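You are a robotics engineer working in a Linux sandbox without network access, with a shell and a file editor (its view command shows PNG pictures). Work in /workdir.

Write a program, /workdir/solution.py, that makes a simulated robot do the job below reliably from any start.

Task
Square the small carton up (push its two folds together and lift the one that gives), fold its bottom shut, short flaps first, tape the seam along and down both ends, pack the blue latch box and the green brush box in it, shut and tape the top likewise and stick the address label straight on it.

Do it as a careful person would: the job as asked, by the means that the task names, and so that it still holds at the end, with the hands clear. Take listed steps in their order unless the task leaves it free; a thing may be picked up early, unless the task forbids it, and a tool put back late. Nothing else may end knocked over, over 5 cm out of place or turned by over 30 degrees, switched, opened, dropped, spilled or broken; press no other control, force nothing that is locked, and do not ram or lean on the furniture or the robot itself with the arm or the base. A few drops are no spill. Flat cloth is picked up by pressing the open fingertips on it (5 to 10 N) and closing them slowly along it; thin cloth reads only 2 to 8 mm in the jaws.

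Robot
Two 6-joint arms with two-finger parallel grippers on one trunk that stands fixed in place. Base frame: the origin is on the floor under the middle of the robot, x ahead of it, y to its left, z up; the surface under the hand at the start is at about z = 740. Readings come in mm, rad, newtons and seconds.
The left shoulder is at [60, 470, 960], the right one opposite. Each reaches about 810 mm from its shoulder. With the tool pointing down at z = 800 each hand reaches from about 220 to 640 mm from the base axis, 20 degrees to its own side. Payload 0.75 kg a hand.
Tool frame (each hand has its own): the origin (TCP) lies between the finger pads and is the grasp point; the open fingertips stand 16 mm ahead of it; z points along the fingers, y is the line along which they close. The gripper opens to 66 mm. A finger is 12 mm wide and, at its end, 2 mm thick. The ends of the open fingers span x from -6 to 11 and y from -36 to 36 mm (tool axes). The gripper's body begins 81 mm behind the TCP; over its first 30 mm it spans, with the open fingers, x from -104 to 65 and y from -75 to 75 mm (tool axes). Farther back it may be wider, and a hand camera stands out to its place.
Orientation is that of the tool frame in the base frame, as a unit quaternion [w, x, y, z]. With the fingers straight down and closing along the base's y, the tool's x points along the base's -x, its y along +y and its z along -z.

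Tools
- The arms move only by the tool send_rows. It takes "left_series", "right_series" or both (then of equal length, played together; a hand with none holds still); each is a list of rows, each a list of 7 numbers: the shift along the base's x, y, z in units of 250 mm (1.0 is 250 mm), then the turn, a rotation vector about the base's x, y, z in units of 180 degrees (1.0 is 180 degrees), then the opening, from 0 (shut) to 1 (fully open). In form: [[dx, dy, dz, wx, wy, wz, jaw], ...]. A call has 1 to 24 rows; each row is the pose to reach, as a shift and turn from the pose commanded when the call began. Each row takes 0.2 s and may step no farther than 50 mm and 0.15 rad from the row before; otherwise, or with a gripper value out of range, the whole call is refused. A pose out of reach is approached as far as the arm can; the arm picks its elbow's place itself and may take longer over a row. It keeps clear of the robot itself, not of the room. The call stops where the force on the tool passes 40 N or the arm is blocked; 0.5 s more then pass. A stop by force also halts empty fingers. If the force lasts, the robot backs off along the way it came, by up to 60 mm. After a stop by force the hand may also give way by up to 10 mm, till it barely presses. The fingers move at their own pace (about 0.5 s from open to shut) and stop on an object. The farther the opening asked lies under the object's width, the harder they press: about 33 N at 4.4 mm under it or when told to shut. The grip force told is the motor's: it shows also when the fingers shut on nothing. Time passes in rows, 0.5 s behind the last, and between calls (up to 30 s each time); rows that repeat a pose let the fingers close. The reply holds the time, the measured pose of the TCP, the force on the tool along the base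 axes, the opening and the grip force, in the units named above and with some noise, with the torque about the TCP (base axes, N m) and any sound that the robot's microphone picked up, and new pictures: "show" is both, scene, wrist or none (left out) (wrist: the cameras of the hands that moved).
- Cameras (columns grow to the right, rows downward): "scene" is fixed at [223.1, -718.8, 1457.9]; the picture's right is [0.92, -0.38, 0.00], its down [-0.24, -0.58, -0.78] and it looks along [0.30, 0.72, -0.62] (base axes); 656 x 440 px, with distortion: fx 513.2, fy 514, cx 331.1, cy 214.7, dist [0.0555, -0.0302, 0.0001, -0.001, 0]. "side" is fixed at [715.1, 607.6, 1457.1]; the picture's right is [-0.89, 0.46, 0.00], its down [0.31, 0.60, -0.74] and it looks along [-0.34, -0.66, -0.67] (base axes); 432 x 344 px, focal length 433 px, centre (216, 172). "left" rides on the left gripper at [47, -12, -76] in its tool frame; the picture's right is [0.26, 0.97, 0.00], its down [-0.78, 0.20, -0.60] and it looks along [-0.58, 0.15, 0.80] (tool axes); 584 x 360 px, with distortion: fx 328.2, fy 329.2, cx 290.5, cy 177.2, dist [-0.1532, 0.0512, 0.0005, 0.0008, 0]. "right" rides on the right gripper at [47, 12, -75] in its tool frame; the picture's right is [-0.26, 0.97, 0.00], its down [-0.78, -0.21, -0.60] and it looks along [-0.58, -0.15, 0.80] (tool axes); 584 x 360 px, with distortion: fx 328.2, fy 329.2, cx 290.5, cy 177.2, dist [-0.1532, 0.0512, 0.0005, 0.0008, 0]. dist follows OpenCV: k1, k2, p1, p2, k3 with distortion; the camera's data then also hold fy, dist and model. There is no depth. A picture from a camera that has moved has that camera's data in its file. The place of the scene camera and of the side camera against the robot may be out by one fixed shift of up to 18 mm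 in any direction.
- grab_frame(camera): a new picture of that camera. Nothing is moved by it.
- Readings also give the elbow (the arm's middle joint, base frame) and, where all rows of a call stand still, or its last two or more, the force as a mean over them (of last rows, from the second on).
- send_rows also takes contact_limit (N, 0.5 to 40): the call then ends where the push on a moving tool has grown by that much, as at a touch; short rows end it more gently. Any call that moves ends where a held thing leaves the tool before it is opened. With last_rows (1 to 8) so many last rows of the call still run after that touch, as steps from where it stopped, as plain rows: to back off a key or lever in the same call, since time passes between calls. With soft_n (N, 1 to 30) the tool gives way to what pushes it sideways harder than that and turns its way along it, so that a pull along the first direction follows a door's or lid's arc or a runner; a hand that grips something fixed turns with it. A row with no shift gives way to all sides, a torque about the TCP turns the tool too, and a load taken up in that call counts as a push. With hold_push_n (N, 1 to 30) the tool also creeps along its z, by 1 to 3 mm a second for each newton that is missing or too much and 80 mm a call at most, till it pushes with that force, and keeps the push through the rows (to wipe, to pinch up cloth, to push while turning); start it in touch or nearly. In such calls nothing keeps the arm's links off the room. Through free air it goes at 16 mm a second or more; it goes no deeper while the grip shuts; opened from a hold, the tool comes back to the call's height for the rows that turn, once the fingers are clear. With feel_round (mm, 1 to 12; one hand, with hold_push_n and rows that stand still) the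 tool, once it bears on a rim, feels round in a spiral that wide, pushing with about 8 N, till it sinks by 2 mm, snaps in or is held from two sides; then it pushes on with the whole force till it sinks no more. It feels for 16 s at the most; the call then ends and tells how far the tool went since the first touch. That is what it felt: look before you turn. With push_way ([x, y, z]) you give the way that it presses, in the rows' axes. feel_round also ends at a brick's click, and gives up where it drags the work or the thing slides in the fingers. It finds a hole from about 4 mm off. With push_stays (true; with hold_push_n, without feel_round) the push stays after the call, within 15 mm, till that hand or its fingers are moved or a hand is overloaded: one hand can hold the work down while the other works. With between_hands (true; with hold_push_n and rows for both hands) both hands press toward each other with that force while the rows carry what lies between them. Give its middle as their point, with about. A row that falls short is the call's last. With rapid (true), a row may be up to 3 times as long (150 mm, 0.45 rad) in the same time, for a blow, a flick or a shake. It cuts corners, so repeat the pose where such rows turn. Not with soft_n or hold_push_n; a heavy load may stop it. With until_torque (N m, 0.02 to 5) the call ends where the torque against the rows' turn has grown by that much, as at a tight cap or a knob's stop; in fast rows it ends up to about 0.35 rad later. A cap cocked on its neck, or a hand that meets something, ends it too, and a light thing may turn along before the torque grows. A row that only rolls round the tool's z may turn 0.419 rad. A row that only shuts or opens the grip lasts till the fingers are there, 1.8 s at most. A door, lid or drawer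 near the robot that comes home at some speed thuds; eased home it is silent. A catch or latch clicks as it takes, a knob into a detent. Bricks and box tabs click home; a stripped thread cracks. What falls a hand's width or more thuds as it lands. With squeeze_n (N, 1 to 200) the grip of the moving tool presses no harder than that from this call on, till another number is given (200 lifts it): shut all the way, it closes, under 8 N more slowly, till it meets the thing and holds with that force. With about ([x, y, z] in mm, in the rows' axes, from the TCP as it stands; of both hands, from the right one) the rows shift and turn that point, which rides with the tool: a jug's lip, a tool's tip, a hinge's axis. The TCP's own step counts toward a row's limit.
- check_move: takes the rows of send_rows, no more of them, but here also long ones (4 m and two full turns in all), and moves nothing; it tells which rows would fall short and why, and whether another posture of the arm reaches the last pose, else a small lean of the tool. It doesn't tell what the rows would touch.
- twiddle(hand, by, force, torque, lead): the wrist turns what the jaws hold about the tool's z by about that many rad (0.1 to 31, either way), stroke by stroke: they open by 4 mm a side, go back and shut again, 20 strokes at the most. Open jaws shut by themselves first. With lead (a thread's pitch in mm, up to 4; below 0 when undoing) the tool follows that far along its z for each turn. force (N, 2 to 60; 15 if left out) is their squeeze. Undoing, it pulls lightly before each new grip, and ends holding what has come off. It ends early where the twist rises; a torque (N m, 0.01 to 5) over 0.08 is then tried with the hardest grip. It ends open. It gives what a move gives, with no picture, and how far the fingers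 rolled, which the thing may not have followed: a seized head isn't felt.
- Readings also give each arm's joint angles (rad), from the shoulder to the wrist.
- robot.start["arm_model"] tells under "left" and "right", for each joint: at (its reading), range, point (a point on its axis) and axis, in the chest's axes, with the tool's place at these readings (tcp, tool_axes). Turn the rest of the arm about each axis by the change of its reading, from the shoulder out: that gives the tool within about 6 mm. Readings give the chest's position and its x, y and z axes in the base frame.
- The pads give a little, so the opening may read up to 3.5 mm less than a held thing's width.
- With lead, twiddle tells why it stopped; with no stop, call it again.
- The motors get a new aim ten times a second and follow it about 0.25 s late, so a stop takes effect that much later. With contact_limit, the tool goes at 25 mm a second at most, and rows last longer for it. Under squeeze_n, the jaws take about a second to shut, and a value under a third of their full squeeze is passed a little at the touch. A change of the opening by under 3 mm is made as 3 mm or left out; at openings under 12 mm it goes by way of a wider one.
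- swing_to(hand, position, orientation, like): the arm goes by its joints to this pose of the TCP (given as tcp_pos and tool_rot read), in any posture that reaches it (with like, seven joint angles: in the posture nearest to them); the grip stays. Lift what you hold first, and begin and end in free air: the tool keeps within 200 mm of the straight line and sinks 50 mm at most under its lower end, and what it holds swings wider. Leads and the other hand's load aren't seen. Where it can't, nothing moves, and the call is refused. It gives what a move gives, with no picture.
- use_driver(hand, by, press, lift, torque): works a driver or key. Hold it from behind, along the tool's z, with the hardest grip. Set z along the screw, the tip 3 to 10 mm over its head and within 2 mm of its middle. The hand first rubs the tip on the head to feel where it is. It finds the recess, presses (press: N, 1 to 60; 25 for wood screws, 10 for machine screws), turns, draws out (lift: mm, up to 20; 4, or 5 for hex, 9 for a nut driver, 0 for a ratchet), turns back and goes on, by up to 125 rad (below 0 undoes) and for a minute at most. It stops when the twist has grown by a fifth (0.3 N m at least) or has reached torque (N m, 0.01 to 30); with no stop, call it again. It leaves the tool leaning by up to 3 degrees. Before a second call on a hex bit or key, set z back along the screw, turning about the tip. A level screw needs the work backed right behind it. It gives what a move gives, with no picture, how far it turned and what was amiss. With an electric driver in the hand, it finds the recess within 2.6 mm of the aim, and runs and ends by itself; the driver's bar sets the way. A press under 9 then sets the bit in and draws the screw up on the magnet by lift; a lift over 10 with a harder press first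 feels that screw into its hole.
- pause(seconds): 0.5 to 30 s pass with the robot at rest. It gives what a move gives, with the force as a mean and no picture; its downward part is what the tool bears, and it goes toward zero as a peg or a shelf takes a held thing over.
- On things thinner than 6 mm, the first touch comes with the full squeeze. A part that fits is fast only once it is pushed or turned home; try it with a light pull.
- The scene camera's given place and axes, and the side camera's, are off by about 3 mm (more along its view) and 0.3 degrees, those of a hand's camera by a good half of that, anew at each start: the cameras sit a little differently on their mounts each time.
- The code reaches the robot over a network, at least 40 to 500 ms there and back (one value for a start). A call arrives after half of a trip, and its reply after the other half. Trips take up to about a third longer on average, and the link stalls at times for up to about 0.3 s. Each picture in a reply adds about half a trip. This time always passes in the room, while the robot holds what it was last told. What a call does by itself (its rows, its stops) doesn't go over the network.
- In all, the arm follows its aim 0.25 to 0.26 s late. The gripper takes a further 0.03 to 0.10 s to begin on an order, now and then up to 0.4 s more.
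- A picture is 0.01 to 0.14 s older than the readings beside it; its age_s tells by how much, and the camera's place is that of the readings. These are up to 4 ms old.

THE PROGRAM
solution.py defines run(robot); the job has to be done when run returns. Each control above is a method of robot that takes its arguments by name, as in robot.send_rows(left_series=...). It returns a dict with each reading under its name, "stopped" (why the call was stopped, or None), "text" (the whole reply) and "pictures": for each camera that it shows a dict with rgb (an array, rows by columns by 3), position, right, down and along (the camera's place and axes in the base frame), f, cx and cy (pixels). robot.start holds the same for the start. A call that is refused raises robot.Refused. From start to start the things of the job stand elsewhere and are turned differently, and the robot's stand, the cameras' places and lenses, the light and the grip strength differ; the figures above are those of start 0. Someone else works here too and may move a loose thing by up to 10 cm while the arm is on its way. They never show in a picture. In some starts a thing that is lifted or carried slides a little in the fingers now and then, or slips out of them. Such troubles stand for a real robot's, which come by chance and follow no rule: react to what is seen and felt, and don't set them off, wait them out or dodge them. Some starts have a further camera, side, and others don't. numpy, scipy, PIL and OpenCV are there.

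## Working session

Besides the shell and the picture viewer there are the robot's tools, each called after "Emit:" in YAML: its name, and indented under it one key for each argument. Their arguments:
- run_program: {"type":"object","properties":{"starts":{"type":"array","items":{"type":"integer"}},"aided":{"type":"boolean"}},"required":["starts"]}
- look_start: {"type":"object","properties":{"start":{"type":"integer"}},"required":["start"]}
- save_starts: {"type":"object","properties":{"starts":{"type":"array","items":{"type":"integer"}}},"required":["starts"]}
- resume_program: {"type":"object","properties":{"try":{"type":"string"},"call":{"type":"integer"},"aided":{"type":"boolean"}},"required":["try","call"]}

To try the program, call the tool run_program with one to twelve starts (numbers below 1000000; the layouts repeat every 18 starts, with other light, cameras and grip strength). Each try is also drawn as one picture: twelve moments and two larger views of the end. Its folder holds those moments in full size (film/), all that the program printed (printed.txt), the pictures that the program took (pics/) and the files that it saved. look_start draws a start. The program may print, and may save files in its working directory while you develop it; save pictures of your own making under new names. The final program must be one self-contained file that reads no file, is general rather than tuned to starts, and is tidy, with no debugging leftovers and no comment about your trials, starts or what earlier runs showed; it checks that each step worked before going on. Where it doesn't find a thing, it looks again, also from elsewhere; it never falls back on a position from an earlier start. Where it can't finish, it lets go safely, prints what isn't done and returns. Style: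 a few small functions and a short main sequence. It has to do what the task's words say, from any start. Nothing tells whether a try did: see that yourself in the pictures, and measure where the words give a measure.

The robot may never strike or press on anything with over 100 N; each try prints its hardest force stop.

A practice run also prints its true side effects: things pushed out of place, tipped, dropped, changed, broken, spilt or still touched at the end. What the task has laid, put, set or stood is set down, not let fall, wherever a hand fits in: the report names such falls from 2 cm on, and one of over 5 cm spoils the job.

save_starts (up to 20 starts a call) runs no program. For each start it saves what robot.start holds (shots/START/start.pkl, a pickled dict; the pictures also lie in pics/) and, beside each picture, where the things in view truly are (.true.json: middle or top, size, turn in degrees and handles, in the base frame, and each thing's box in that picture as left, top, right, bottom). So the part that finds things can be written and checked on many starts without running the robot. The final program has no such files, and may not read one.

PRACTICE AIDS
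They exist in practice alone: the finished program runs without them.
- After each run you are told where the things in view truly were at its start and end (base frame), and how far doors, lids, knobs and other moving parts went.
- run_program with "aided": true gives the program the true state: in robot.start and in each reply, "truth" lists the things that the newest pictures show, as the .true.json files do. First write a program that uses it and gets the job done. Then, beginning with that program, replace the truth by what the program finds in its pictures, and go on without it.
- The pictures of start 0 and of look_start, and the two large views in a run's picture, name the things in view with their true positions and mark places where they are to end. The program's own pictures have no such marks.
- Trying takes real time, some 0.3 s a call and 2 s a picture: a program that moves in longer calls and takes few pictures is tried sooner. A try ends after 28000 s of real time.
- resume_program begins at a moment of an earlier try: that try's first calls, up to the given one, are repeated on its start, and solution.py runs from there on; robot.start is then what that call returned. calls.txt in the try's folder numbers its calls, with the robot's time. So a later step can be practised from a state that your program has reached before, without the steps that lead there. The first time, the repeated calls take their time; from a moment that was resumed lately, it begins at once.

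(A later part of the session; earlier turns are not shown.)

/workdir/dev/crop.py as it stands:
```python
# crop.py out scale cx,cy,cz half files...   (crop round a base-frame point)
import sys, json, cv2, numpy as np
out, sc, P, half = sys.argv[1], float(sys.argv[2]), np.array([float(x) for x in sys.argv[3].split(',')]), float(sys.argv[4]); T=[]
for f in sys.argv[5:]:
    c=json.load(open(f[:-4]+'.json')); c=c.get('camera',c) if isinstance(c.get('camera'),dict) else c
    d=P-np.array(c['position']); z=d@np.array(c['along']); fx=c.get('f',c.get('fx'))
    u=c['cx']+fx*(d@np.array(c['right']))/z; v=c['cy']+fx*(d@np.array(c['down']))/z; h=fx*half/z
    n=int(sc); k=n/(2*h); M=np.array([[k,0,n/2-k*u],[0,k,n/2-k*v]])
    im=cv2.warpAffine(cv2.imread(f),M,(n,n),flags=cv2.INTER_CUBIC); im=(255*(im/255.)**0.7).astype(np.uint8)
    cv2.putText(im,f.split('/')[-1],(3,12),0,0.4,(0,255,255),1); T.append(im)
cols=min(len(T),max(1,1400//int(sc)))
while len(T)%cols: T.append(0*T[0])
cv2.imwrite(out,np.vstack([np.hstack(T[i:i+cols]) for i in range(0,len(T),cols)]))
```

View /workdir/runs/035_start13/film.png

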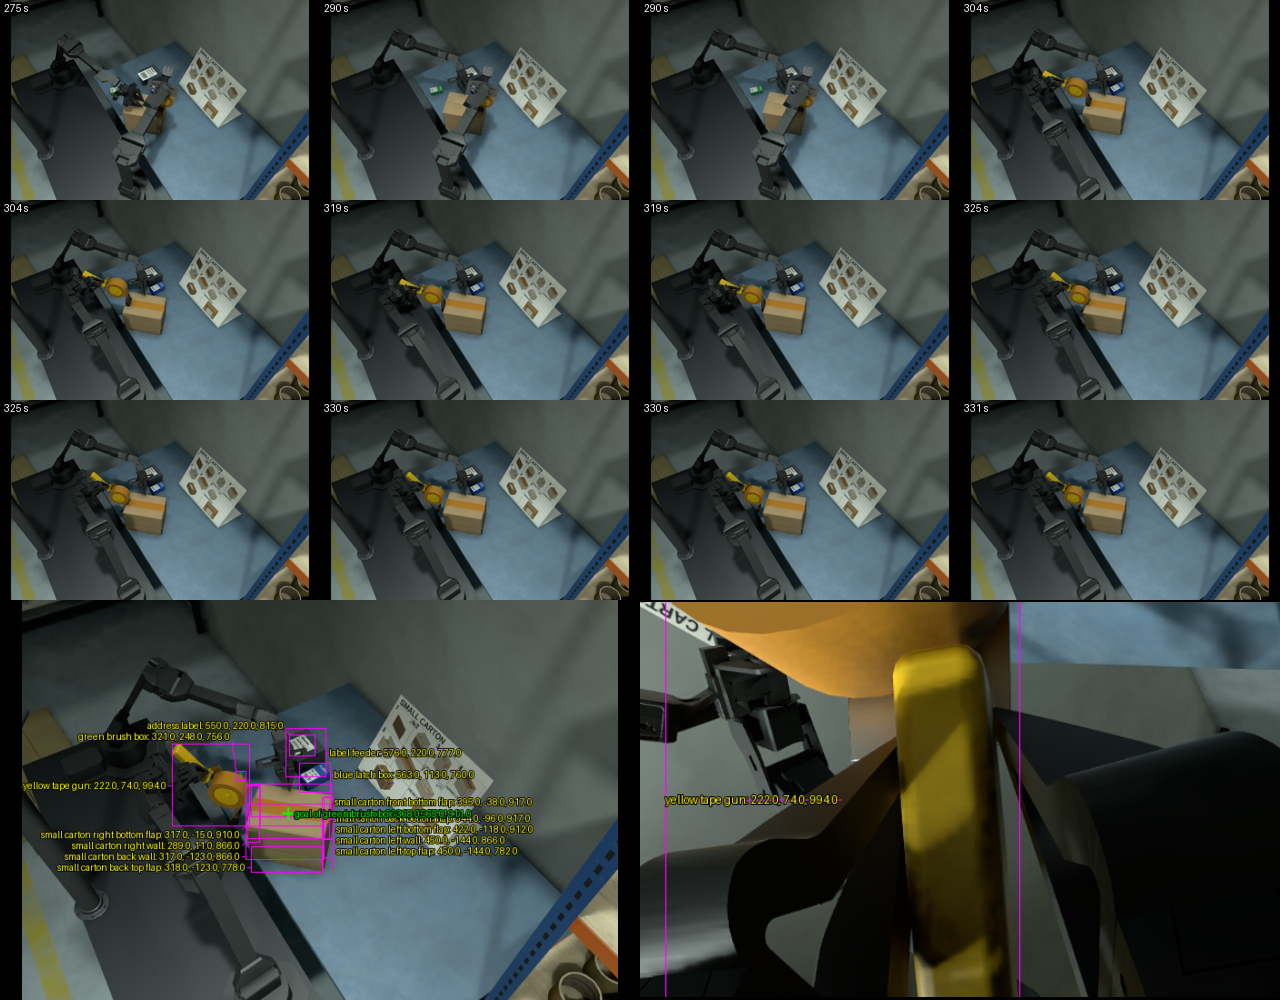

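```bash
cd /workdir; python3 dev/crop.py tmp/a.png 460 320,-20,880 170 runs/035_start13/pics/{183,186,189}_scene.png runs/035_start13/pics/190_side.png
```

```text
(no output)
```

View /workdir/tmp/a.png

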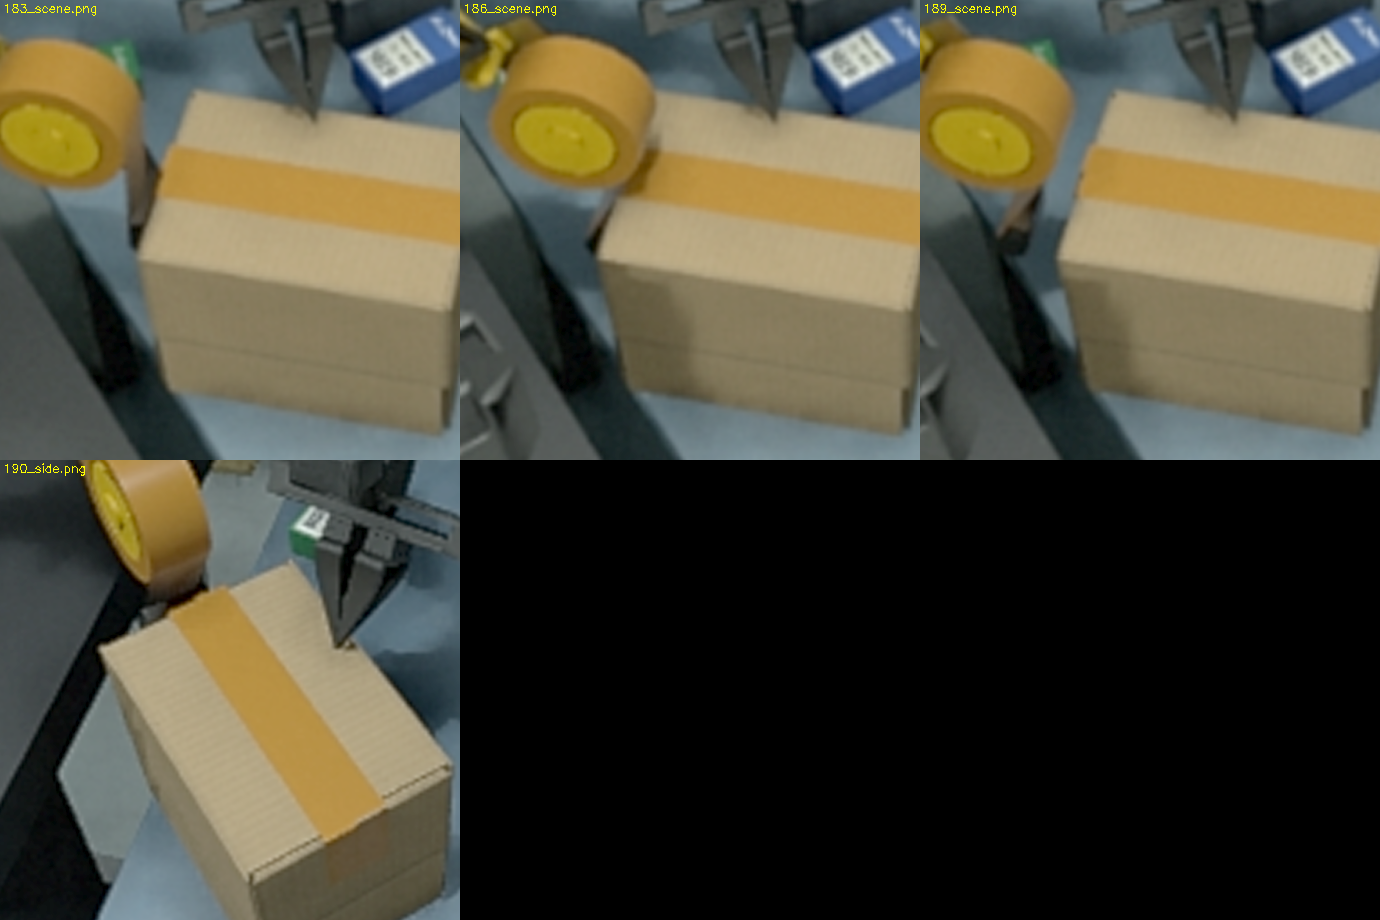

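```bash
cd /workdir; cat dev/e13.py dev/e14.py dev/e15.py dev/e16.py dev/e17.py; echo ----; cat dev/e1.py dev/e2.py dev/e3.py dev/e10.py
```

```text
sg = {'left': 1, 'right': -1}
def leaning(toward, deg, y): return frame(-Z * math.cos(math.radians(deg)) - toward * math.sin(math.radians(deg)), y)
def splay(b, c, hd, to=None):
    d, n = flat(hd), flat(hd - 90)
    def P(h, a, up=0, c=c):
        s = sg[h]; H = c + s * 75 * n + 50.7 * Z
        return around(tip(H + s * (1.75 * n + 35 * d) + (44 + up) * Z, leaning(s * d, 15 + 7 * s, n)), H, rot(np.cross(Z, s * n), a))
    b.swing({h: P(h, 0, 52) for h in HANDS}, {h: .9 for h in HANDS}); b.move({h: P(h, 0) for h in HANDS}, 15); b.trim(*HANDS); say(b, 'over')
    b.move({h: [P(h, 0)] * 3 for h in HANDS}, jaws={h: 0 for h in HANDS}); say(b, 'pinch')
    if to is not None:
        b.move({h: [P(h, 0, 8), P(h, 0, 8, to), P(h, 0, 0, to)] for h in HANDS}, 12); c = to; say(b, 'carried')
    b.move({h: [P(h, a, 0, c) for a in (15, 30, 45, 60, 75, 75, 75, 75, 75, 75)] for h in HANDS}, 12); say(b, 'bent'); snap(b, 'side')
    b.move({h: [P(h, a, 0, c) for a in (60, 42)] for h in HANDS}, 12)
    b.move({h: [P(h, 42, 0, c)] * 2 for h in HANDS}, jaws={h: .5 for h in HANDS}); b.move({h: [P(h, 42, 50, c), P(h, 15, 90, c)] for h in HANDS}); say(b, 'splayed')
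def crease(b, c, hd):
    d = flat(hd); R = {h: leaning(sg[h] * d, 8, -d * sg[h]) for h in HANDS}
    def P(h, s, z, gap):
        "inner fingertip s inside the wall, z over the hinge"
        return at(c + sg[h] * (110 - s) * d + (46.7 + z) * Z, R[h], (2.5, gap / 2, 16))
    hold = lambda up: tip(c + 113 * d + (46.7 + 42 + up) * Z, leaning(d, 5 + up / 5, -d))
    b.swing({'left': hold(60), 'right': P('right', -22, 84, 66)}, {h: 1 for h in HANDS}); b.move({'left': hold(0), 'right': P('right', -22, 55, 66)}, 20); b.grip('left', 0); say(b, 'held')
    for h in ('right', 'left'):
        if h == 'left': b.grip(h, 1); b.move({h: [hold(50), P(h, -22, 95, 66), P(h, -22, 55, 66)]})
        b.move({h: [P(h, *p, 66) for p in ((0, 55), (25, 48), (42, 28), (46, 0), (42, -25), (36, -38))]}, 10); say(b, 'down', [h])
        b.move({h: [P(h, 36 - 24 * t, -38, 66 - 49 * t) for t in (.25, .5, .75, 1, 1, 1)]}, 6, {h: 17 / 66}); b.take(b.robot.pause(seconds=1.5)); say(b, 'squeezed', [h]); snap(b, 'side')
    b.move({h: [P(h, 25, -36, 40), P(h, 38, -25, 60)] for h in HANDS}, 8, {h: 60 / 66 for h in HANDS}); b.move({h: [P(h, 42, 10, 60), P(h, 10, 95, 60)] for h in HANDS}, 20); say(b, 'creased')
def longs(b, c, hd):
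    d, n = flat(hd), flat(hd - 90)
    def P(h, a, r=55, lean=45, off=5):
        s = sg[h]; H = c + s * 75 * n + 50.7 * Z
        return tip(H + rot(np.cross(s * n, Z), a) @ (r * Z + s * off * n), tilt(hd - 45 + 90 + 90 * s, lean, 180))
    b.swing({h: (P(h, -65, 70)[0] + 90 * Z + sg[h] * 30 * n, P(h, -65)[1]) for h in HANDS}, {h: 0 for h in HANDS})
    b.move({h: [P(h, -68, 95), P(h, -62, 60)] for h in HANDS}, 20); say(b, 'ready')
    b.move({h: [P(h, a) for a in (-45, -30, -15, 0, 15, 30, 45)] for h in HANDS}, 12); say(b, 'half')
    b.move({h: [P(h, a, 50) for a in (60, 75, 90, 100)] for h in HANDS}, 10); b.take(b.robot.pause(seconds=1.5)); say(b, 'shut'); snap(b, 'side')
    b.move({h: [P(h, 60, 50), P(h, 35, 55), P(h, 10, 120)] for h in HANDS}, 15); say(b, 'let go')
def run(robot):
    b = begin(robot); snap(b, 'scene'); c, hd = work(b); to = vec(370, -65, c[2])
    splay(b, c, hd, to); c = to; mark(b, 'splayed')
    crease(b, c, hd); mark(b, 'creased')
    longs(b, c, hd); snap(b, 'side'); mark(b, 'longs')
GRIP = vec(-200, 33.5, -7), frame(-Z, -Y)
def gun_hand(p, G): return p + G @ GRIP[0], G @ GRIP[1]
def gun_at(p, f, g):
    G = np.column_stack([f, Z, np.cross(f, Z)]) @ rz(-math.radians(g)); return gun_hand(p, G)
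def gun_true(b):
    t = {t['name']: t for t in b.reply['truth']}.get('yellow tape gun')
    if not t or DRY: return ''
    p, R = b.right.pose
    return 'gun centre %s handle %s in tool' % (R.T @ (vec(*t['centre']) - p), R.T @ (vec(*t['handles'][0]) - p))
def run(robot):
    b = begin(robot)
    for a in b.arm.values(): a.settle()
    snap(b, 'scene'); c, hd = work(b, (368, -65, 866.3), 136); d = flat(hd); f = -d; zt = c[2] + 54.2
    G = rz(math.radians(10)); o = vec(459, -476, 769) - G @ vec(-141.5, 50.5, 0)
    b.swing({'right': gun_hand(o + 130 * Z, G)}, {'right': 1}); b.trim('right'); snap(b, 'right'); log(thing(b, 'yellow tape gun'))
    b.move({'right': gun_hand(o + 40 * Z, G)}, 25); b.trim('right'); b.move({'right': gun_hand(o, G)}, 10); b.grip('right', 0); say(b, 'grip', ['right']); log(gun_true(b))
    b.move({'right': gun_hand(o + 200 * Z, G)}, 20); snap(b, 'scene', 'side'); b.trim('right'); say(b, 'lifted', ['right']); log(gun_true(b), thing(b, 'yellow tape gun'))
    T = lambda a, z, g: gun_at(vec(c[0], c[1], zt + z) + a * d, f, g)
    b.swing({'right': T(-175, -10, 90)}, wrist=(0, -.8, 0)); b.trim('right'); snap(b, 'scene', 'side'); b.take(b.robot.pause(seconds=.5)); say(b, 'upright', ['right']); log(gun_true(b), thing(b, 'yellow tape gun'))
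    H = lambda up: tip(vec(c[0], c[1], zt + up) + 10 * d, tilt(hd + 180, 40, 180))
    b.swing({'left': H(85)}, {'left': 1}); b.trim('left'); b.move({'left': [H(40), H(0), H(-10)]}, 8); say(b, 'roof', ['left']); snap(b, 'side', 'left'); mark(b, 'roof', c=c, hd=hd)
    b.move({'right': T(-145, -55, 92)}, 15); b.trim('right'); b.move({'right': T(-118, -55, 92)}, 4); say(b, 'wall'); snap(b, 'scene'); log(gun_true(b))
    b.move({'right': T(-119, -8, 90)}, 5); say(b, 'up'); snap(b, 'scene', 'left'); log(gun_true(b))
    b.move({'right': [T(-116, 2, 88), T(-106, 5, 85), T(-60, 3, 80)]}, 5); say(b, 'on top'); snap(b, 'scene', 'left', 'side'); log(gun_true(b)); news(b); mark(b, 'ontop', c=c, hd=hd)
def run(robot):
    b = begin(robot)
    for a in b.arm.values(): a.settle()
    snap(b, 'scene'); c, hd = work(b, (368, -65, 866.3), 136); d = flat(hd); f = -d; zt = c[2] + 54.2
    G = rz(math.radians(10)); o = vec(459, -476, 769) - G @ vec(-141.5, 50.5, 0)
    T = lambda a, z, g: gun_hand(vec(c[0], c[1], zt + z) + a * d, gun_axes(f, g))
    take_gun(b, o, G, f, T(-170, -30, 88)); snap(b, 'scene', 'side')
    H = lambda up: tip(vec(c[0], c[1], zt + up) + 10 * d, tilt(hd + 180, 40, 180))
    b.swing({'left': H(85)}, {'left': 1}); b.trim('left'); b.move({'left': H(35)}, 10); b.move({'left': H(0)}, 5, {'left': .5}, push={'left': -16 * Z}); say(b, 'roof', ['left']); mark(b, 'roof', c=c, hd=hd)
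    b.move({'right': T(-145, -55, 85)}, 15); b.trim('right'); b.move({'right': T(-125.5, -55, 85)}, 4, push={'right': 4 * d}); say(b, 'wall'); log(gun_true(b)); snap(b, 'scene')
    b.move({'right': T(-125.5, -8, 88)}, 5); say(b, 'up'); snap(b, 'scene'); log(gun_true(b))
    b.move({'right': [T(-121, 6, 90), T(-108, 12, 93)]}, 4, push={'right': 3 * d - 6 * Z}); say(b, 'corner'); log(gun_true(b))
    b.move({'right': T(-60, 12, 97)}, 5, push={'right': 2 * d - 10 * Z}); say(b, 'on top'); snap(b, 'scene', 'side'); log(gun_true(b)); news(b); mark(b, 'ontop', c=c, hd=hd)
def run(robot):
    b = begin(robot); r = b.right; r.mass, r.point = in_tool(vec(-115, 48, 0)), in_tool(vec(0, 0, 0))
    snap(b, 'scene'); c, hd = vec(366, -66, 866.3), 136; d = flat(hd); f = -d; zt = c[2] + 54.2
    T = lambda a, z, g: gun_hand(vec(c[0], c[1], zt + z) + a * d, gun_axes(f, g))
    def go(tag, pts, speed, push, cams=()):
        b.move({'right': [T(*p) for p in pts]}, speed, push={'right': push}); say(b, tag, ['right'], 0); log(gun_true(b), state(b)); snap(b, *cams) if cams else 0
    b.move({'right': T(-150, -55, 110)}, 15); b.trim('right')
    go('wall', [(-122, -55, 110)], 4, 7 * d); b.take(b.robot.pause(seconds=1)); snap(b, 'side')
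    go('up1', [(-122, -35, 110)], 4, 7 * d); go('up2', [(-122, -8, 110)], 4, 7 * d, ['side'])
    go('over', [(-122, 8, 105), (-114, 16, 100), (-95, 16, 98)], 4, 2 * d); go('press', [(-85, 12, 98)], 4, 2 * d - 12 * Z, ['side', 'scene'])
    go('on top', [(-50, 12, 100)], 5, 3 * d - 12 * Z, ['side', 'scene']); news(b); mark(b, 'ontop', c=c, hd=hd)
def run(robot):
    b = begin(robot); r = b.right; r.weight = 5.2
    snap(b, 'scene'); c, hd = vec(367, -65, 866.3), 137; d = flat(hd); n = flat(hd - 90); f = -d; zt = c[2] + 54.2; o = vec(c[0], c[1], zt)
    T = lambda a, z, g: gun_hand(o + z * Z + a * d, gun_axes(f, g))
    def go(tag, pts, speed, push, cams=()):
        b.move({'right': [T(*p) for p in pts]}, speed, push={'right': push}); p = where(r, r.point) - o
        log('#%d %s roller a%.0f n%.0f z%.0f F%s' % (b.robot.n, tag, p @ d, p @ n, p[2], r.force), gun_true(b)); snap(b, *cams) if cams else 0
    b.shift({'left': 25 * Z}, 10, push={'left': 0 * Z})
    S = lambda up, out=0: tip(o + up * Z + (60 + out) * n + 10 * d, tilt(hd + 120, 42, 0))
    b.shift({'left': 30 * Z + 50 * d + 40 * n}, 25); b.swing({'left': S(50, 30)}, {'left': 0}); b.move({'left': S(12)}, 15); b.move({'left': S(0)}, 4, push={'left': -16 * Z})
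    go('mid', [(30, 12, 92)], 10, -10 * Z); go('tilt', [(75, 12, 50)], 10, -8 * Z); go('end', [(100, 12, 35)], 8, -7 * Z); mark(b, 'end')
    go('corner', [(112, 11, 33), (122, 3, 31), (127, -10, 30)], 4, -2 * d); go('wall', [(125, -18, 30)], 4, -7 * d)
    go('down', [(124, -46, 30)], 5, -7 * d, ['scene']); mark(b, 'down')
    for g in (45, 52, 58, 64, 70, 76, 82):
        go('cut%d' % g, [(125, -46, g)], 6, -4 * d)
        if 'snap' in b.reply['text']: break
    snap(b, 'scene'); go('back', [(140, -50, g)], 4, 0 * d); go('away', [(160, -46, g)], 10, 0 * d, ['scene', 'side']); mark(b, 'cut')
----
def run(robot):
    b = begin(robot)
    RL, RR = tilt(-90, 40, -90), tilt(90, 15, 90); P = (2.5, -33, 16)
    b.swing({'left': tip([440, 75, 850], RL), 'right': at([445, -335, 850], RR, P)}, jaws={'left': 0, 'right': 1})
    b.move({'left': tip([445, 70, 760], RL), 'right': at([445, -332, 760], RR, P)})
    b.trim('left', 'right'); say(b, 'trim')
    b.shift({'left': -24 * Z, 'right': -28 * Z}, 5); say(b, 'down')
    z0 = where(b.right, P)[2]; log('z0', z0)
    b.shift({'left': -14 * Y + 2 * Z, 'right': 14 * Z + 8 * Y}, 5)
    c = vec(*b.robot.truth['small carton']['centre'])
    servo(b, 'right', [c[0], c[1] - 264, z0 + 8.7], P); say(b, 'at %.1f' % (where(b.right, P)[2] - z0))
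    b.shift({'right': 12 * Y}, 3); say(b, 'in %.1f' % (where(b.right, P)[2] - z0))
    b.shift({'right': 17 * Y, 'left': -12 * Y - 6 * X}, 4); say(b, 'in %.1f' % (where(b.right, P)[2] - z0))
    b.shift({'right': 3 * Y + 30 * Z}, 4); say(b, 'lift')
    if wall(b) < 5: return
    B = vec(*b.robot.truth['small carton']['centre']) + vec(0, -110, 1.5)
    arc = lambda a, r=150: at(B + vec(0, -r * math.cos(math.radians(a)), r * math.sin(math.radians(a)) - 4), RR, P)
    b.move({'right': [arc(20, 138), arc(30, 145)], 'left': [(b.left.goal[0] + k * (Y + .5 * X), RL) for k in (5, 10)]}, 8); say(b, '30')
    b.move({'right': [arc(a) for a in (40, 50, 60)]}, 10); say(b, '60'); snap(b, 'scene')
    mark(b, 'w60', B=B)
    b.move({'right': [arc(a) for a in (70, 80, 90)]}, 10); say(b, '90'); snap(b, 'scene', 'side', 'right')
    mark(b, 'w90', B=B)
    b.shift({'right': -60 * Y}, 8); say(b, 'back'); snap(b, 'scene')
    b.shift({'right': -40 * Y + 30 * Z}, 8); say(b, 'back'); snap(b, 'scene', 'side')
    b.take(b.robot.pause(seconds=5)); snap(b, 'scene'); say(b, 'wait')
def run(robot):
    b = begin(robot); B = b.extra['B']; RL = b.left.goal[1]
    N = (2.5, 33, 16); R1 = tilt(90, -4, 90)
    say(b, 'start')
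    top = where(b.right, N); top[2] = 892 - 4
    b.move({'right': at(top, R1, N)}, 8); say(b, 'press')
    b.move({'left': [(b.left.goal[0] + vec(-10, 30, 40), RL), tip([380, 250, 950], tilt(-60, 20))]}, 30); say(b, 'left away')
    mark(b, 'held90', B=B, top=top)
    arc = lambda a, dz=0: at(top + vec(0, -150 * math.cos(math.radians(a)), 150 * math.sin(math.radians(a)) - 150 + dz), R1, N)
    for a in (105, 120, 135):
        b.move({'right': [arc(a - 7), arc(a)]}, 8); say(b, str(a))
    snap(b, 'scene')
    b.move({'right': [arc(130, 8), arc(120, 12)]}, 6); say(b, 'b120')
    b.move({'right': [arc(110, 14), arc(105, 16)]}, 6); say(b, 'b105')
    b.move({'right': [arc(95, 18), arc(90, 20)]}, 6); say(b, 'b90')
    b.shift({'right': 40 * Z}); snap(b, 'scene', 'side'); say(b, 'up')
    mark(b, 'set')
def run(robot):
    b = begin(robot); b.right.sag[:] = np.radians([.4, .2, .2, -1.1, -1.6, 1.3])
    c, R = cframe(b); say(b, 'start')
    back = vec(*b.robot.truth['small carton back bottom flap']['pivot']); e3 = unit(R[:, 2] * [1, 1, 0])
    Rg = frame(e3, -Z)
    b.move({'right': (vec(300, -200, 1020), tilt(30, 40, 90))}); say(b, 'up')
    b.move({'right': [(back - 105 * e3 + 60 * Z, Rg), (back - 105 * e3, Rg)]}); b.trim('right'); say(b, 'before'); log(np.degrees(b.right.q))
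    snap(b, 'scene', 'right')
    b.move({'right': (back + 6 * e3, Rg)}, 15); say(b, 'in')
    b.grip('right', 0); say(b, 'grip'); mark(b, 'pinch')
    ax = np.cross(Z, e3); P = vec(380, -160, 1000)
    b.move({'right': [(b.right.goal[0] + 50 * Z, Rg)]}, 15); say(b, 'lift')
    b.move({'right': [(P, rot(ax, 45) @ Rg), (P, rot(ax, 90) @ Rg)]}, 15); say(b, 'pitched'); snap(b, 'scene', 'side')
    Rd = rot(Z, -105) @ rot(ax, 90) @ Rg; goal = vec(400, -90, 0) + 77 * flat(-105)
    b.move({'right': [(P, rot(Z, -50) @ rot(ax, 90) @ Rg), (goal + 1000 * Z, Rd), (goal + 940 * Z, Rd)]}, 15); b.trim('right'); say(b, 'yawed'); log(np.degrees(b.right.q))
    b.move({'right': (goal + 912 * Z, Rd)}, 6); say(b, 'down'); snap(b, 'scene', 'side')
    b.grip('right', 0.6); say(b, 'open')
    b.shift({'right': 120 * Z}, 20); say(b, 'out'); snap(b, 'scene', 'side')
    mark(b, 'stood')
def run(robot):
    b = begin(robot); Rg = b.right.goal[1]; ax = np.cross(Z, Rg[:, 2]); P = vec(400, -170, 985)
    b.move({'right': [(b.right.goal[0] + 50 * Z, Rg), (P, rot(ax, 45) @ Rg), (P, rot(ax, 90) @ Rg)]}, 25)
    Rd = frame(-Z, X * np.sign((rot(ax, 90) @ Rg)[0, 1])); goal = vec(385 + 77, -120, 0)
    b.move({'right': (goal + 945 * Z, Rd)}, 20); b.trim('right')
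    b.move({'right': (goal + 917 * Z, Rd)}, 6); b.grip('right', 0.6); b.move({'right': [(goal + 975 * Z, Rd), (goal + vec(-20, -50, 1025), Rd)]}, 20); say(b, 'out'); snap(b, 'scene')
    c, hd = work(b, (385, -120, 866.3), 90); d = flat(hd); n = flat(hd - 90)
    mark(b, 'stood')
    H = c - 111.75 * d + 46.7 * Z; R0 = frame(-Z, d); ax = np.cross(Z, d)
    P = lambda a, up=0: around((H + (60 + up) * Z, R0), H + 1.75 * d, rot(ax, a))
    b.move({'right': P(0, 60), 'left': (vec(350, 220, 1020), tilt(-70, 30))}, jaws={'right': 0.7}); b.move({'right': P(0)}, 15); b.grip('right', 0)
    b.move({'right': [P(x) for x in (15, 30, 44)]}, 12); say(b, 'bent', ['right']); b.grip('right', 1); b.move({'right': [P(25), P(20, 60)]}); say(b, 'pre', ['right']); snap(b, 'scene')
    c, hd = work(b, (385, -120, 866.3), 90); d = flat(hd); n = flat(hd + 90); sg = {'left': 1, 'right': -1}
    Rs = {h: tilt(hd + 90 + 90 * sg[h], 55, 180) for h in HANDS}; hinge = c + 75 * n + 50.7 * Z; ax = np.cross(n, Z)
    def way(pts): return {h: [around(at(c + sg[h] * (110 - s) * d + 76.75 * n + (46.7 + z) * Z, Rs[h], (-6, 0, 16)), hinge, rot(ax, a)) for s, z, a in pts] for h in HANDS}
    b.swing({h: w[0] for h, w in way([(-35, 90, 0)]).items()}, jaws={'left': .6, 'right': .6}); b.move(way([(-25, 55, 0)])); b.trim('left', 'right'); say(b, 'ready'); mark(b, 'ready')
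    b.move(way([(15, 52, 0), (38, 30, 0)]), 12); say(b, 'short1')
    b.move(way([(45, 8, 0)]), 8, jaws={'left': .25, 'right': .25}); say(b, 'short2')
    b.move(way([(45, 0, 0)]), 8); say(b, 'short3'); snap(b, 'scene', 'side')
    b.move(way([(45, 0, 0)]), 8, jaws={'left': 0, 'right': 0}); say(b, 'pinch'); mark(b, 'pinched')
    for a in (15, 30, 45, 55):
        b.move(way([(45, 0, a - 5), (45, 0, a)]), 10); say(b, 'roll%d' % a)
    snap(b, 'scene', 'side'); mark(b, 'rolled')
```

```bash
cd /workdir; cat dev/layouts.py dev/geo.py dev/calib_test.py dev/vis.py dev/mont.py; python3 dev/layouts.py
```

```text
import json,glob,numpy as np,cv2,pickle
def layout(s):
    T={}
    for f in glob.glob('/workdir/shots/%d/pics/*.true.json'%s):
        for t in json.load(open(f))['things']: T[t['name']]=t
    return T
if __name__=='__main__':
    ims=[]
    for s in range(18):
        T=layout(s); im=np.full((330,460,3),255,np.uint8); k=0.36
        px=lambda x,y:(int(200-y*k),int(325-x*k))
        def rect(c,sz,yaw,col,off=(0,0)):
            a=np.radians(yaw); R=np.array([[np.cos(a),-np.sin(a)],[np.sin(a),np.cos(a)]])
            P=[np.array(c[:2])+R@(np.array([i*sz[0]/2,j*sz[1]/2])+off) for i,j in((1,1),(1,-1),(-1,-1),(-1,1))]
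            cv2.polylines(im,[np.array([px(*p) for p in P])],True,col,2)
        for y in(470,-470): cv2.circle(im,px(60,y),5,(0,0,0),-1); cv2.circle(im,px(60,y),int(600*k),(200,200,200),1)
        cv2.line(im,px(170,600),px(170,-800),(120,120,120),1); cv2.line(im,px(0,0),px(900,0),(220,220,220),1)
        o='%2d'%s
        for n,col in(('small carton',(40,120,190)),('blue latch box',(255,0,0)),('green brush box',(0,160,0)),('label feeder',(0,0,0)),('yellow tape gun',(0,200,230)),('carton leaflet',(150,0,150))):
            if n not in T: o+=' | %s -'%n[:5]; continue
            t=T[n]; o+=' | %s %d %d %d'%(n[:5],*t['centre'][:2],t['yaw'])
            if n=='small carton': rect(t['centre'],(370,254),t['yaw'],col,(75,0))
            else: rect(t['centre'],t['size'],t['yaw'],col)
        cv2.putText(im,str(s),(5,20),0,0.7,(0,0,0),2); ims.append(im); print(o)
    cv2.imwrite('/workdir/tmp/a.png',cv2.resize(np.vstack([np.hstack(ims[i:i+6]) for i in(0,6,12)]),None,fx=.72,fy=.72,interpolation=cv2.INTER_AREA))
import sys; sys.path.insert(0,'/workdir/dev')
from core import *
def box(x,y,z,n=5):
    g=np.stack(np.meshgrid(np.linspace(*x,max(2,int((x[1]-x[0])/n))),np.linspace(*y,max(2,int((y[1]-y[0])/n))),np.linspace(*z,max(2,int((z[1]-z[0])/n)))),-1).reshape(-1,3); return g
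BODY=np.vstack([box((-25,25),(-75,75),(-111,-81),8),box((-104,0),(-25,25),(-125,-81),8),box((25,65),(-32,32),(-105,-66),8),box((-32,32),(-32,32),(-200,-111),12)])
def hand(gap):
    P=[]
    for t in np.linspace(0,1,12):
        for s in (1,-1):
            for x in np.linspace(-6-19*t,11+19*t,4):
                for y in (gap/2,gap/2+2+26*t): P.append((x,s*y,16-97*t))
    return np.vstack([BODY,P])
def rect(P,o,a,b):
    "distance of points to the rectangle o + s a + t b"
    d=P-o; s=np.clip(d@a/(a@a),0,1); t=np.clip(d@b/(b@b),0,1)
    return np.linalg.norm(d-s[:,None]*a-t[:,None]*b,axis=1).min()
if __name__=='__main__':
    # carton: end wall inner face x=0, inside x>0, short hinge z=0, long flaps at y=+-76.75
    res=[]
    for out in (0,6,12,18):
      for side in (0,10,20,30):
        for yaw in (0,10,20):
          for off in (-40,-30,-20,-10,0,10):
            R=rot(Y,-out)@rot(Z,-yaw)@rot(X,-side)@frame(-Z,X)   # camera side +y
            m=99
            for s,z,gap in ((15,45,66),(42,15,66),(42,-10,66),(35,-35,55),(13,-38,17)):
                inner=vec(2.5,gap/2,16); p=vec(s,off,z)-R@inner; P=p+hand(gap)@R.T
                m=min(m,*[rect(P,vec(3,k*76.75,-90),vec(214,0,0),vec(0,0,170)) for k in (1,-1)])
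            res.append((round(m-2),out,side,yaw,off,R[:,0].round(1)))
    for r in sorted(res,key=lambda r:-r[0])[:25]: print(r)
    print()
    for r in sorted([r for r in res if abs(r[4])<=10],key=lambda r:-r[0])[:12]: print(r)
import sys,json,glob; sys.path.insert(0,'dev')
from vis import *; from kin import *; from mont import mont
from scipy.optimize import least_squares
from scipy.ndimage import map_coordinates
d=sys.argv[1]
C=calls(d); S=C[0][2]
pics=sorted(f for f in glob.glob(d+'/pics/*.png') if 'left' in f or 'right' in f)
views=[]
recs=[(h,r) for n,k,r,_ in C for h in ('left','right') if h in r.get('pictures',{})]
for f in pics:
    h='left' if 'left' in f else 'right'; c=load(f)
    r=[r for hh,r in recs if hh==h and np.allclose(r['pictures'][h]['position'],c['position'],atol=.11)][0]
    im=cv2.GaussianBlur(c['rgb'].astype(np.float32),(0,0),.8); c['F']=(im[...,0]-im[...,2])/(im[...,0]+im[...,2]+40)
    c['V']=im.max(2); c['h']=h; c['q']=np.array(r[h+'_joint angles'])[J6]; c['tp']=np.array(r[h+'_tcp_pos']); c['tR']=quat(r[h+'_tool_rot']); views.append(c)
K={h:Kin(S['arm_model'][h]) for h in ('left','right')}
# outline, counter-clockwise seen from above
E=[((572,-312,752.3),(572,-98,752.3)),((572,-92,743.5),(572,52,743.5)),((568,52,747),(322,52,747)),((318,52,743.5),(318,-92,743.5)),((318,-98,752.3),(318,-312,752.3)),((318,-312,752.3),(394,-312,752.3)),((395,-315,752.3),(495,-315,752.3)),((496,-312,752.3),(572,-312,752.3))]
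P=[];N=[]
for a,b in E:
    a,b=np.array(a,float),np.array(b,float); L=np.linalg.norm(b-a); t=(b-a)/L
    for s in np.arange(6,L-5,8): P.append(a+t*s); N.append([t[1],-t[0],0])
P=np.array(P);N=np.array(N);T=np.cross([0,0,1],N)
def cam(c,dq,dm):
    k=K[c['h']]; p0,R0,_=k.fk(c['q']); p1,R1,_=k.fk(c['q']+dq); D=R1@R0.T
    M=np.column_stack([c['right'],c['down'],c['along']]); M=D@M@Rot.from_rotvec(dm[3:]).as_matrix()
    return dict(c,position=p1+D@(c['position']-p0)+M@dm[:3],right=M[:,0],down=M[:,1],along=M[:,2]),p1-p0,Rot.from_matrix(D).as_rotvec()
def match(c,w):
    ok=((P-c['position'])@c['along'])/np.linalg.norm(P-c['position'],axis=1)>.6
    u=proj(c,P); t=proj(c,P+T)-u; t/=np.linalg.norm(t,axis=1)[:,None]; n=np.c_[-t[:,1],t[:,0]]; n*=np.sign(((proj(c,P+N)-u)*n).sum(1))[:,None]
    s=np.arange(-w-6,w+6.1,.5); X=u[:,None]+n[:,None]*s[:,None]
    F=map_coordinates(c['F'],[X[...,1],X[...,0]],order=1,cval=np.nan)
    g=F[:,:-4]-F[:,4:]; g=g[:,10:-10]; ins=F[:,4:-20]; out=np.minimum(F[:,20:-4],F[:,24:])
    g=np.where((ins>.06)&(out<-.07)&np.isfinite(g),g,0); i=g.argmax(1); ok&=g.max(1)>.04
    return np.where(ok)[0],(u+n*s[12+i][:,None])[ok],n[ok]
for h in ('left','right'):
    V=[c for c in views if c['h']==h]
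    for per in (0,1):
        sig=np.r_[np.radians([1,1,1,2,2,2]),[1.5]*3,np.radians([.2]*3),np.tile(np.radians([.2,.3,.4,1,1,1]),len(V)*per)]
        x=np.zeros(len(sig)) if not per else np.r_[x,np.zeros(6*len(V))]
        cs=lambda x:[cam(c,(x*sig)[:6]+((x*sig)[12+6*i:18+6*i] if per else 0),(x*sig)[6:12]) for i,c in enumerate(V)]
        for w in ((30,20,12) if not per else (14,8,5)):
            M=[match(c[0],w) for c in cs(x)]
            def res(x,split=False):
                r=[((proj(c[0],P[i])-u)*n).sum(1) for c,(i,u,n) in zip(cs(x),M)]
                if split: return r
                r=np.concatenate(r); return np.r_[np.sign(r)*np.sqrt(np.log1p((r/1.5)**2)),x]
            x=least_squares(res,x,max_nfev=15).x
        print(h,per,'dq',np.degrees((x*sig)[:6]),'mount',(x*sig)[6:9],np.degrees((x*sig)[9:12]),'rms',[(len(r),round(float(np.sqrt((r**2).mean())),1)) for r in res(x,True) if len(r)])
    for i,(c,o) in enumerate(zip(V,cs(x))): print('   q',c['q'],'own',np.degrees((x*sig)[12+6*i:18+6*i]).round(1),'tcp',o[1].round(1),np.degrees(o[2]).round(1))
import json, numpy as np, cv2
def load(png):
    c=json.load(open(png[:-4]+'.json')); c={k:(np.array(v,float) if isinstance(v,list) else v) for k,v in c.items()}
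    c['rgb']=cv2.imread(png)[:,:,::-1].copy(); return c
def proj(c,P):
    P=np.asarray(P,float); d=P-c['position']; z=d@c['along']; x=d@c['right']/z; y=d@c['down']/z
    k=c.get('dist',np.zeros(5)); r=x*x+y*y; g=1+k[0]*r+k[1]*r*r+k[4]*r**3
    u=x*g+2*k[2]*x*y+k[3]*(r+2*x*x); v=y*g+k[2]*(r+2*y*y)+2*k[3]*x*y
    return np.stack([c['f']*u+c['cx'],c.get('fy',c['f'])*v+c['cy']],-1)
def ray(c,uv):
    K=np.array([[c['f'],0,c['cx']],[0,c.get('fy',c['f']),c['cy']],[0,0,1]])
    n=cv2.undistortPointsIter(np.asarray(uv,float).reshape(-1,1,2),K,np.asarray(c.get('dist',np.zeros(5)),float),None,None,(3,30,1e-6)).reshape(-1,2)
    return n[:,:1]*c['right']+n[:,1:]*c['down']+c['along']
def onz(c,uv,z):
    d=ray(c,uv); return c['position']+d*((z-c['position'][2])/d[:,2:])
def ortho(c,o,ex,ey,w,h,s=1):
    u,v=np.meshgrid(np.arange(w*s)/s,np.arange(h*s)/s)
    P=np.asarray(o,float)+u[...,None]*np.asarray(ex,float)+v[...,None]*np.asarray(ey,float)
    m=proj(c,P).astype(np.float32)
    return cv2.remap(c['rgb'][:,:,::-1],m[...,0],m[...,1],cv2.INTER_CUBIC)
import sys, cv2, numpy as np
def mont(files, out, cols=3, scale=1.0, gamma=1.0):
    ims=[cv2.imread(f) if isinstance(f,str) else f for f in files]
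    H=max(i.shape[0] for i in ims); W=max(i.shape[1] for i in ims)
    rows=(len(ims)+cols-1)//cols
    M=np.zeros((rows*H,cols*W,3),np.uint8)
    for k,i in enumerate(ims):
        i=(255*(i/255.)**gamma).astype(np.uint8)
        if isinstance(files[k],str):
            cv2.putText(i,'/'.join(files[k].split('/')[-3:]).replace('pics/',''),(3,12),0,0.4,(0,255,255),1)
        M[k//cols*H:k//cols*H+i.shape[0],k%cols*W:k%cols*W+i.shape[1]]=i
    M=cv2.resize(M,None,fx=scale,fy=scale,interpolation=cv2.INTER_CUBIC if scale>1 else cv2.INTER_AREA)
    cv2.imwrite(out,M)
if __name__=='__main__':
    mont(sys.argv[5:],sys.argv[1],int(sys.argv[2]),float(sys.argv[3]),float(sys.argv[4]))
 0 | small 287 16 -87 | blue  537 102 -81 | green 317 254 -62 | label - | yello - | carto -
 1 | small 438 -84 -119 | blue  360 152 55 | green 539 93 82 | label 509 237 -72 | yello - | carto -
 2 | small 437 -281 -90 | blue  279 -82 -36 | green 351 115 119 | label 559 -30 -59 | yello - | carto -
 3 | small 392 -154 -72 | blue  308 186 28 | green 290 360 -15 | label 495 246 -83 | yello - | carto 703 -119 -95
 4 | small 553 -235 -115 | blue  407 -3 99 | green 372 112 62 | label 588 135 -95 | yello - | carto -
 5 | small 435 -81 -98 | blue  351 107 63 | green 364 261 37 | label - | yello - | carto -
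 6 | small 375 -117 -64 | blue  442 82 -79 | green 310 111 170 | label 607 150 -83 | yello - | carto -
 7 | small 344 -228 -85 | blue  321 -30 138 | green 317 107 147 | label 472 67 -103 | yello 404 -572 28 | carto -
 8 | small 467 -36 -80 | blue  465 303 170 | green 332 185 129 | label 662 165 -85 | yello - | carto -
 9 | small - | blue  340 -35 -87 | green 430 59 145 | label 603 126 -65 | yello - | carto -
10 | small 513 -249 -102 | blue  389 -13 -90 | green 334 149 -67 | label 558 37 -120 | yello 584 -654 -11 | carto 767 -304 -105
11 | small 425 -144 -80 | blue  419 52 96 | green 424 195 -162 | label 629 215 -104 | yello - | carto -
12 | small 417 -164 -89 | blue  308 44 72 | green 350 192 -92 | label - | yello - | carto -
13 | small 445 -55 -90 | blue  562 100 -76 | green 321 248 -106 | label 576 220 -90 | yello - | carto -
14 | small 407 -192 -63 | blue  315 27 -166 | green 440 23 -16 | label - | yello 520 -548 21 | carto -
15 | small 445 -55 -90 | blue  333 174 91 | green 441 223 -109 | label 576 220 -90 | yello - | carto -
16 | small 359 -152 -93 | blue  374 44 -78 | green 449 236 169 | label 572 130 -80 | yello 506 -504 11 | carto -
17 | small 400 -125 -77 | blue  422 107 121 | green 515 225 -126 | label 654 64 -127 | yello - | carto -
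```

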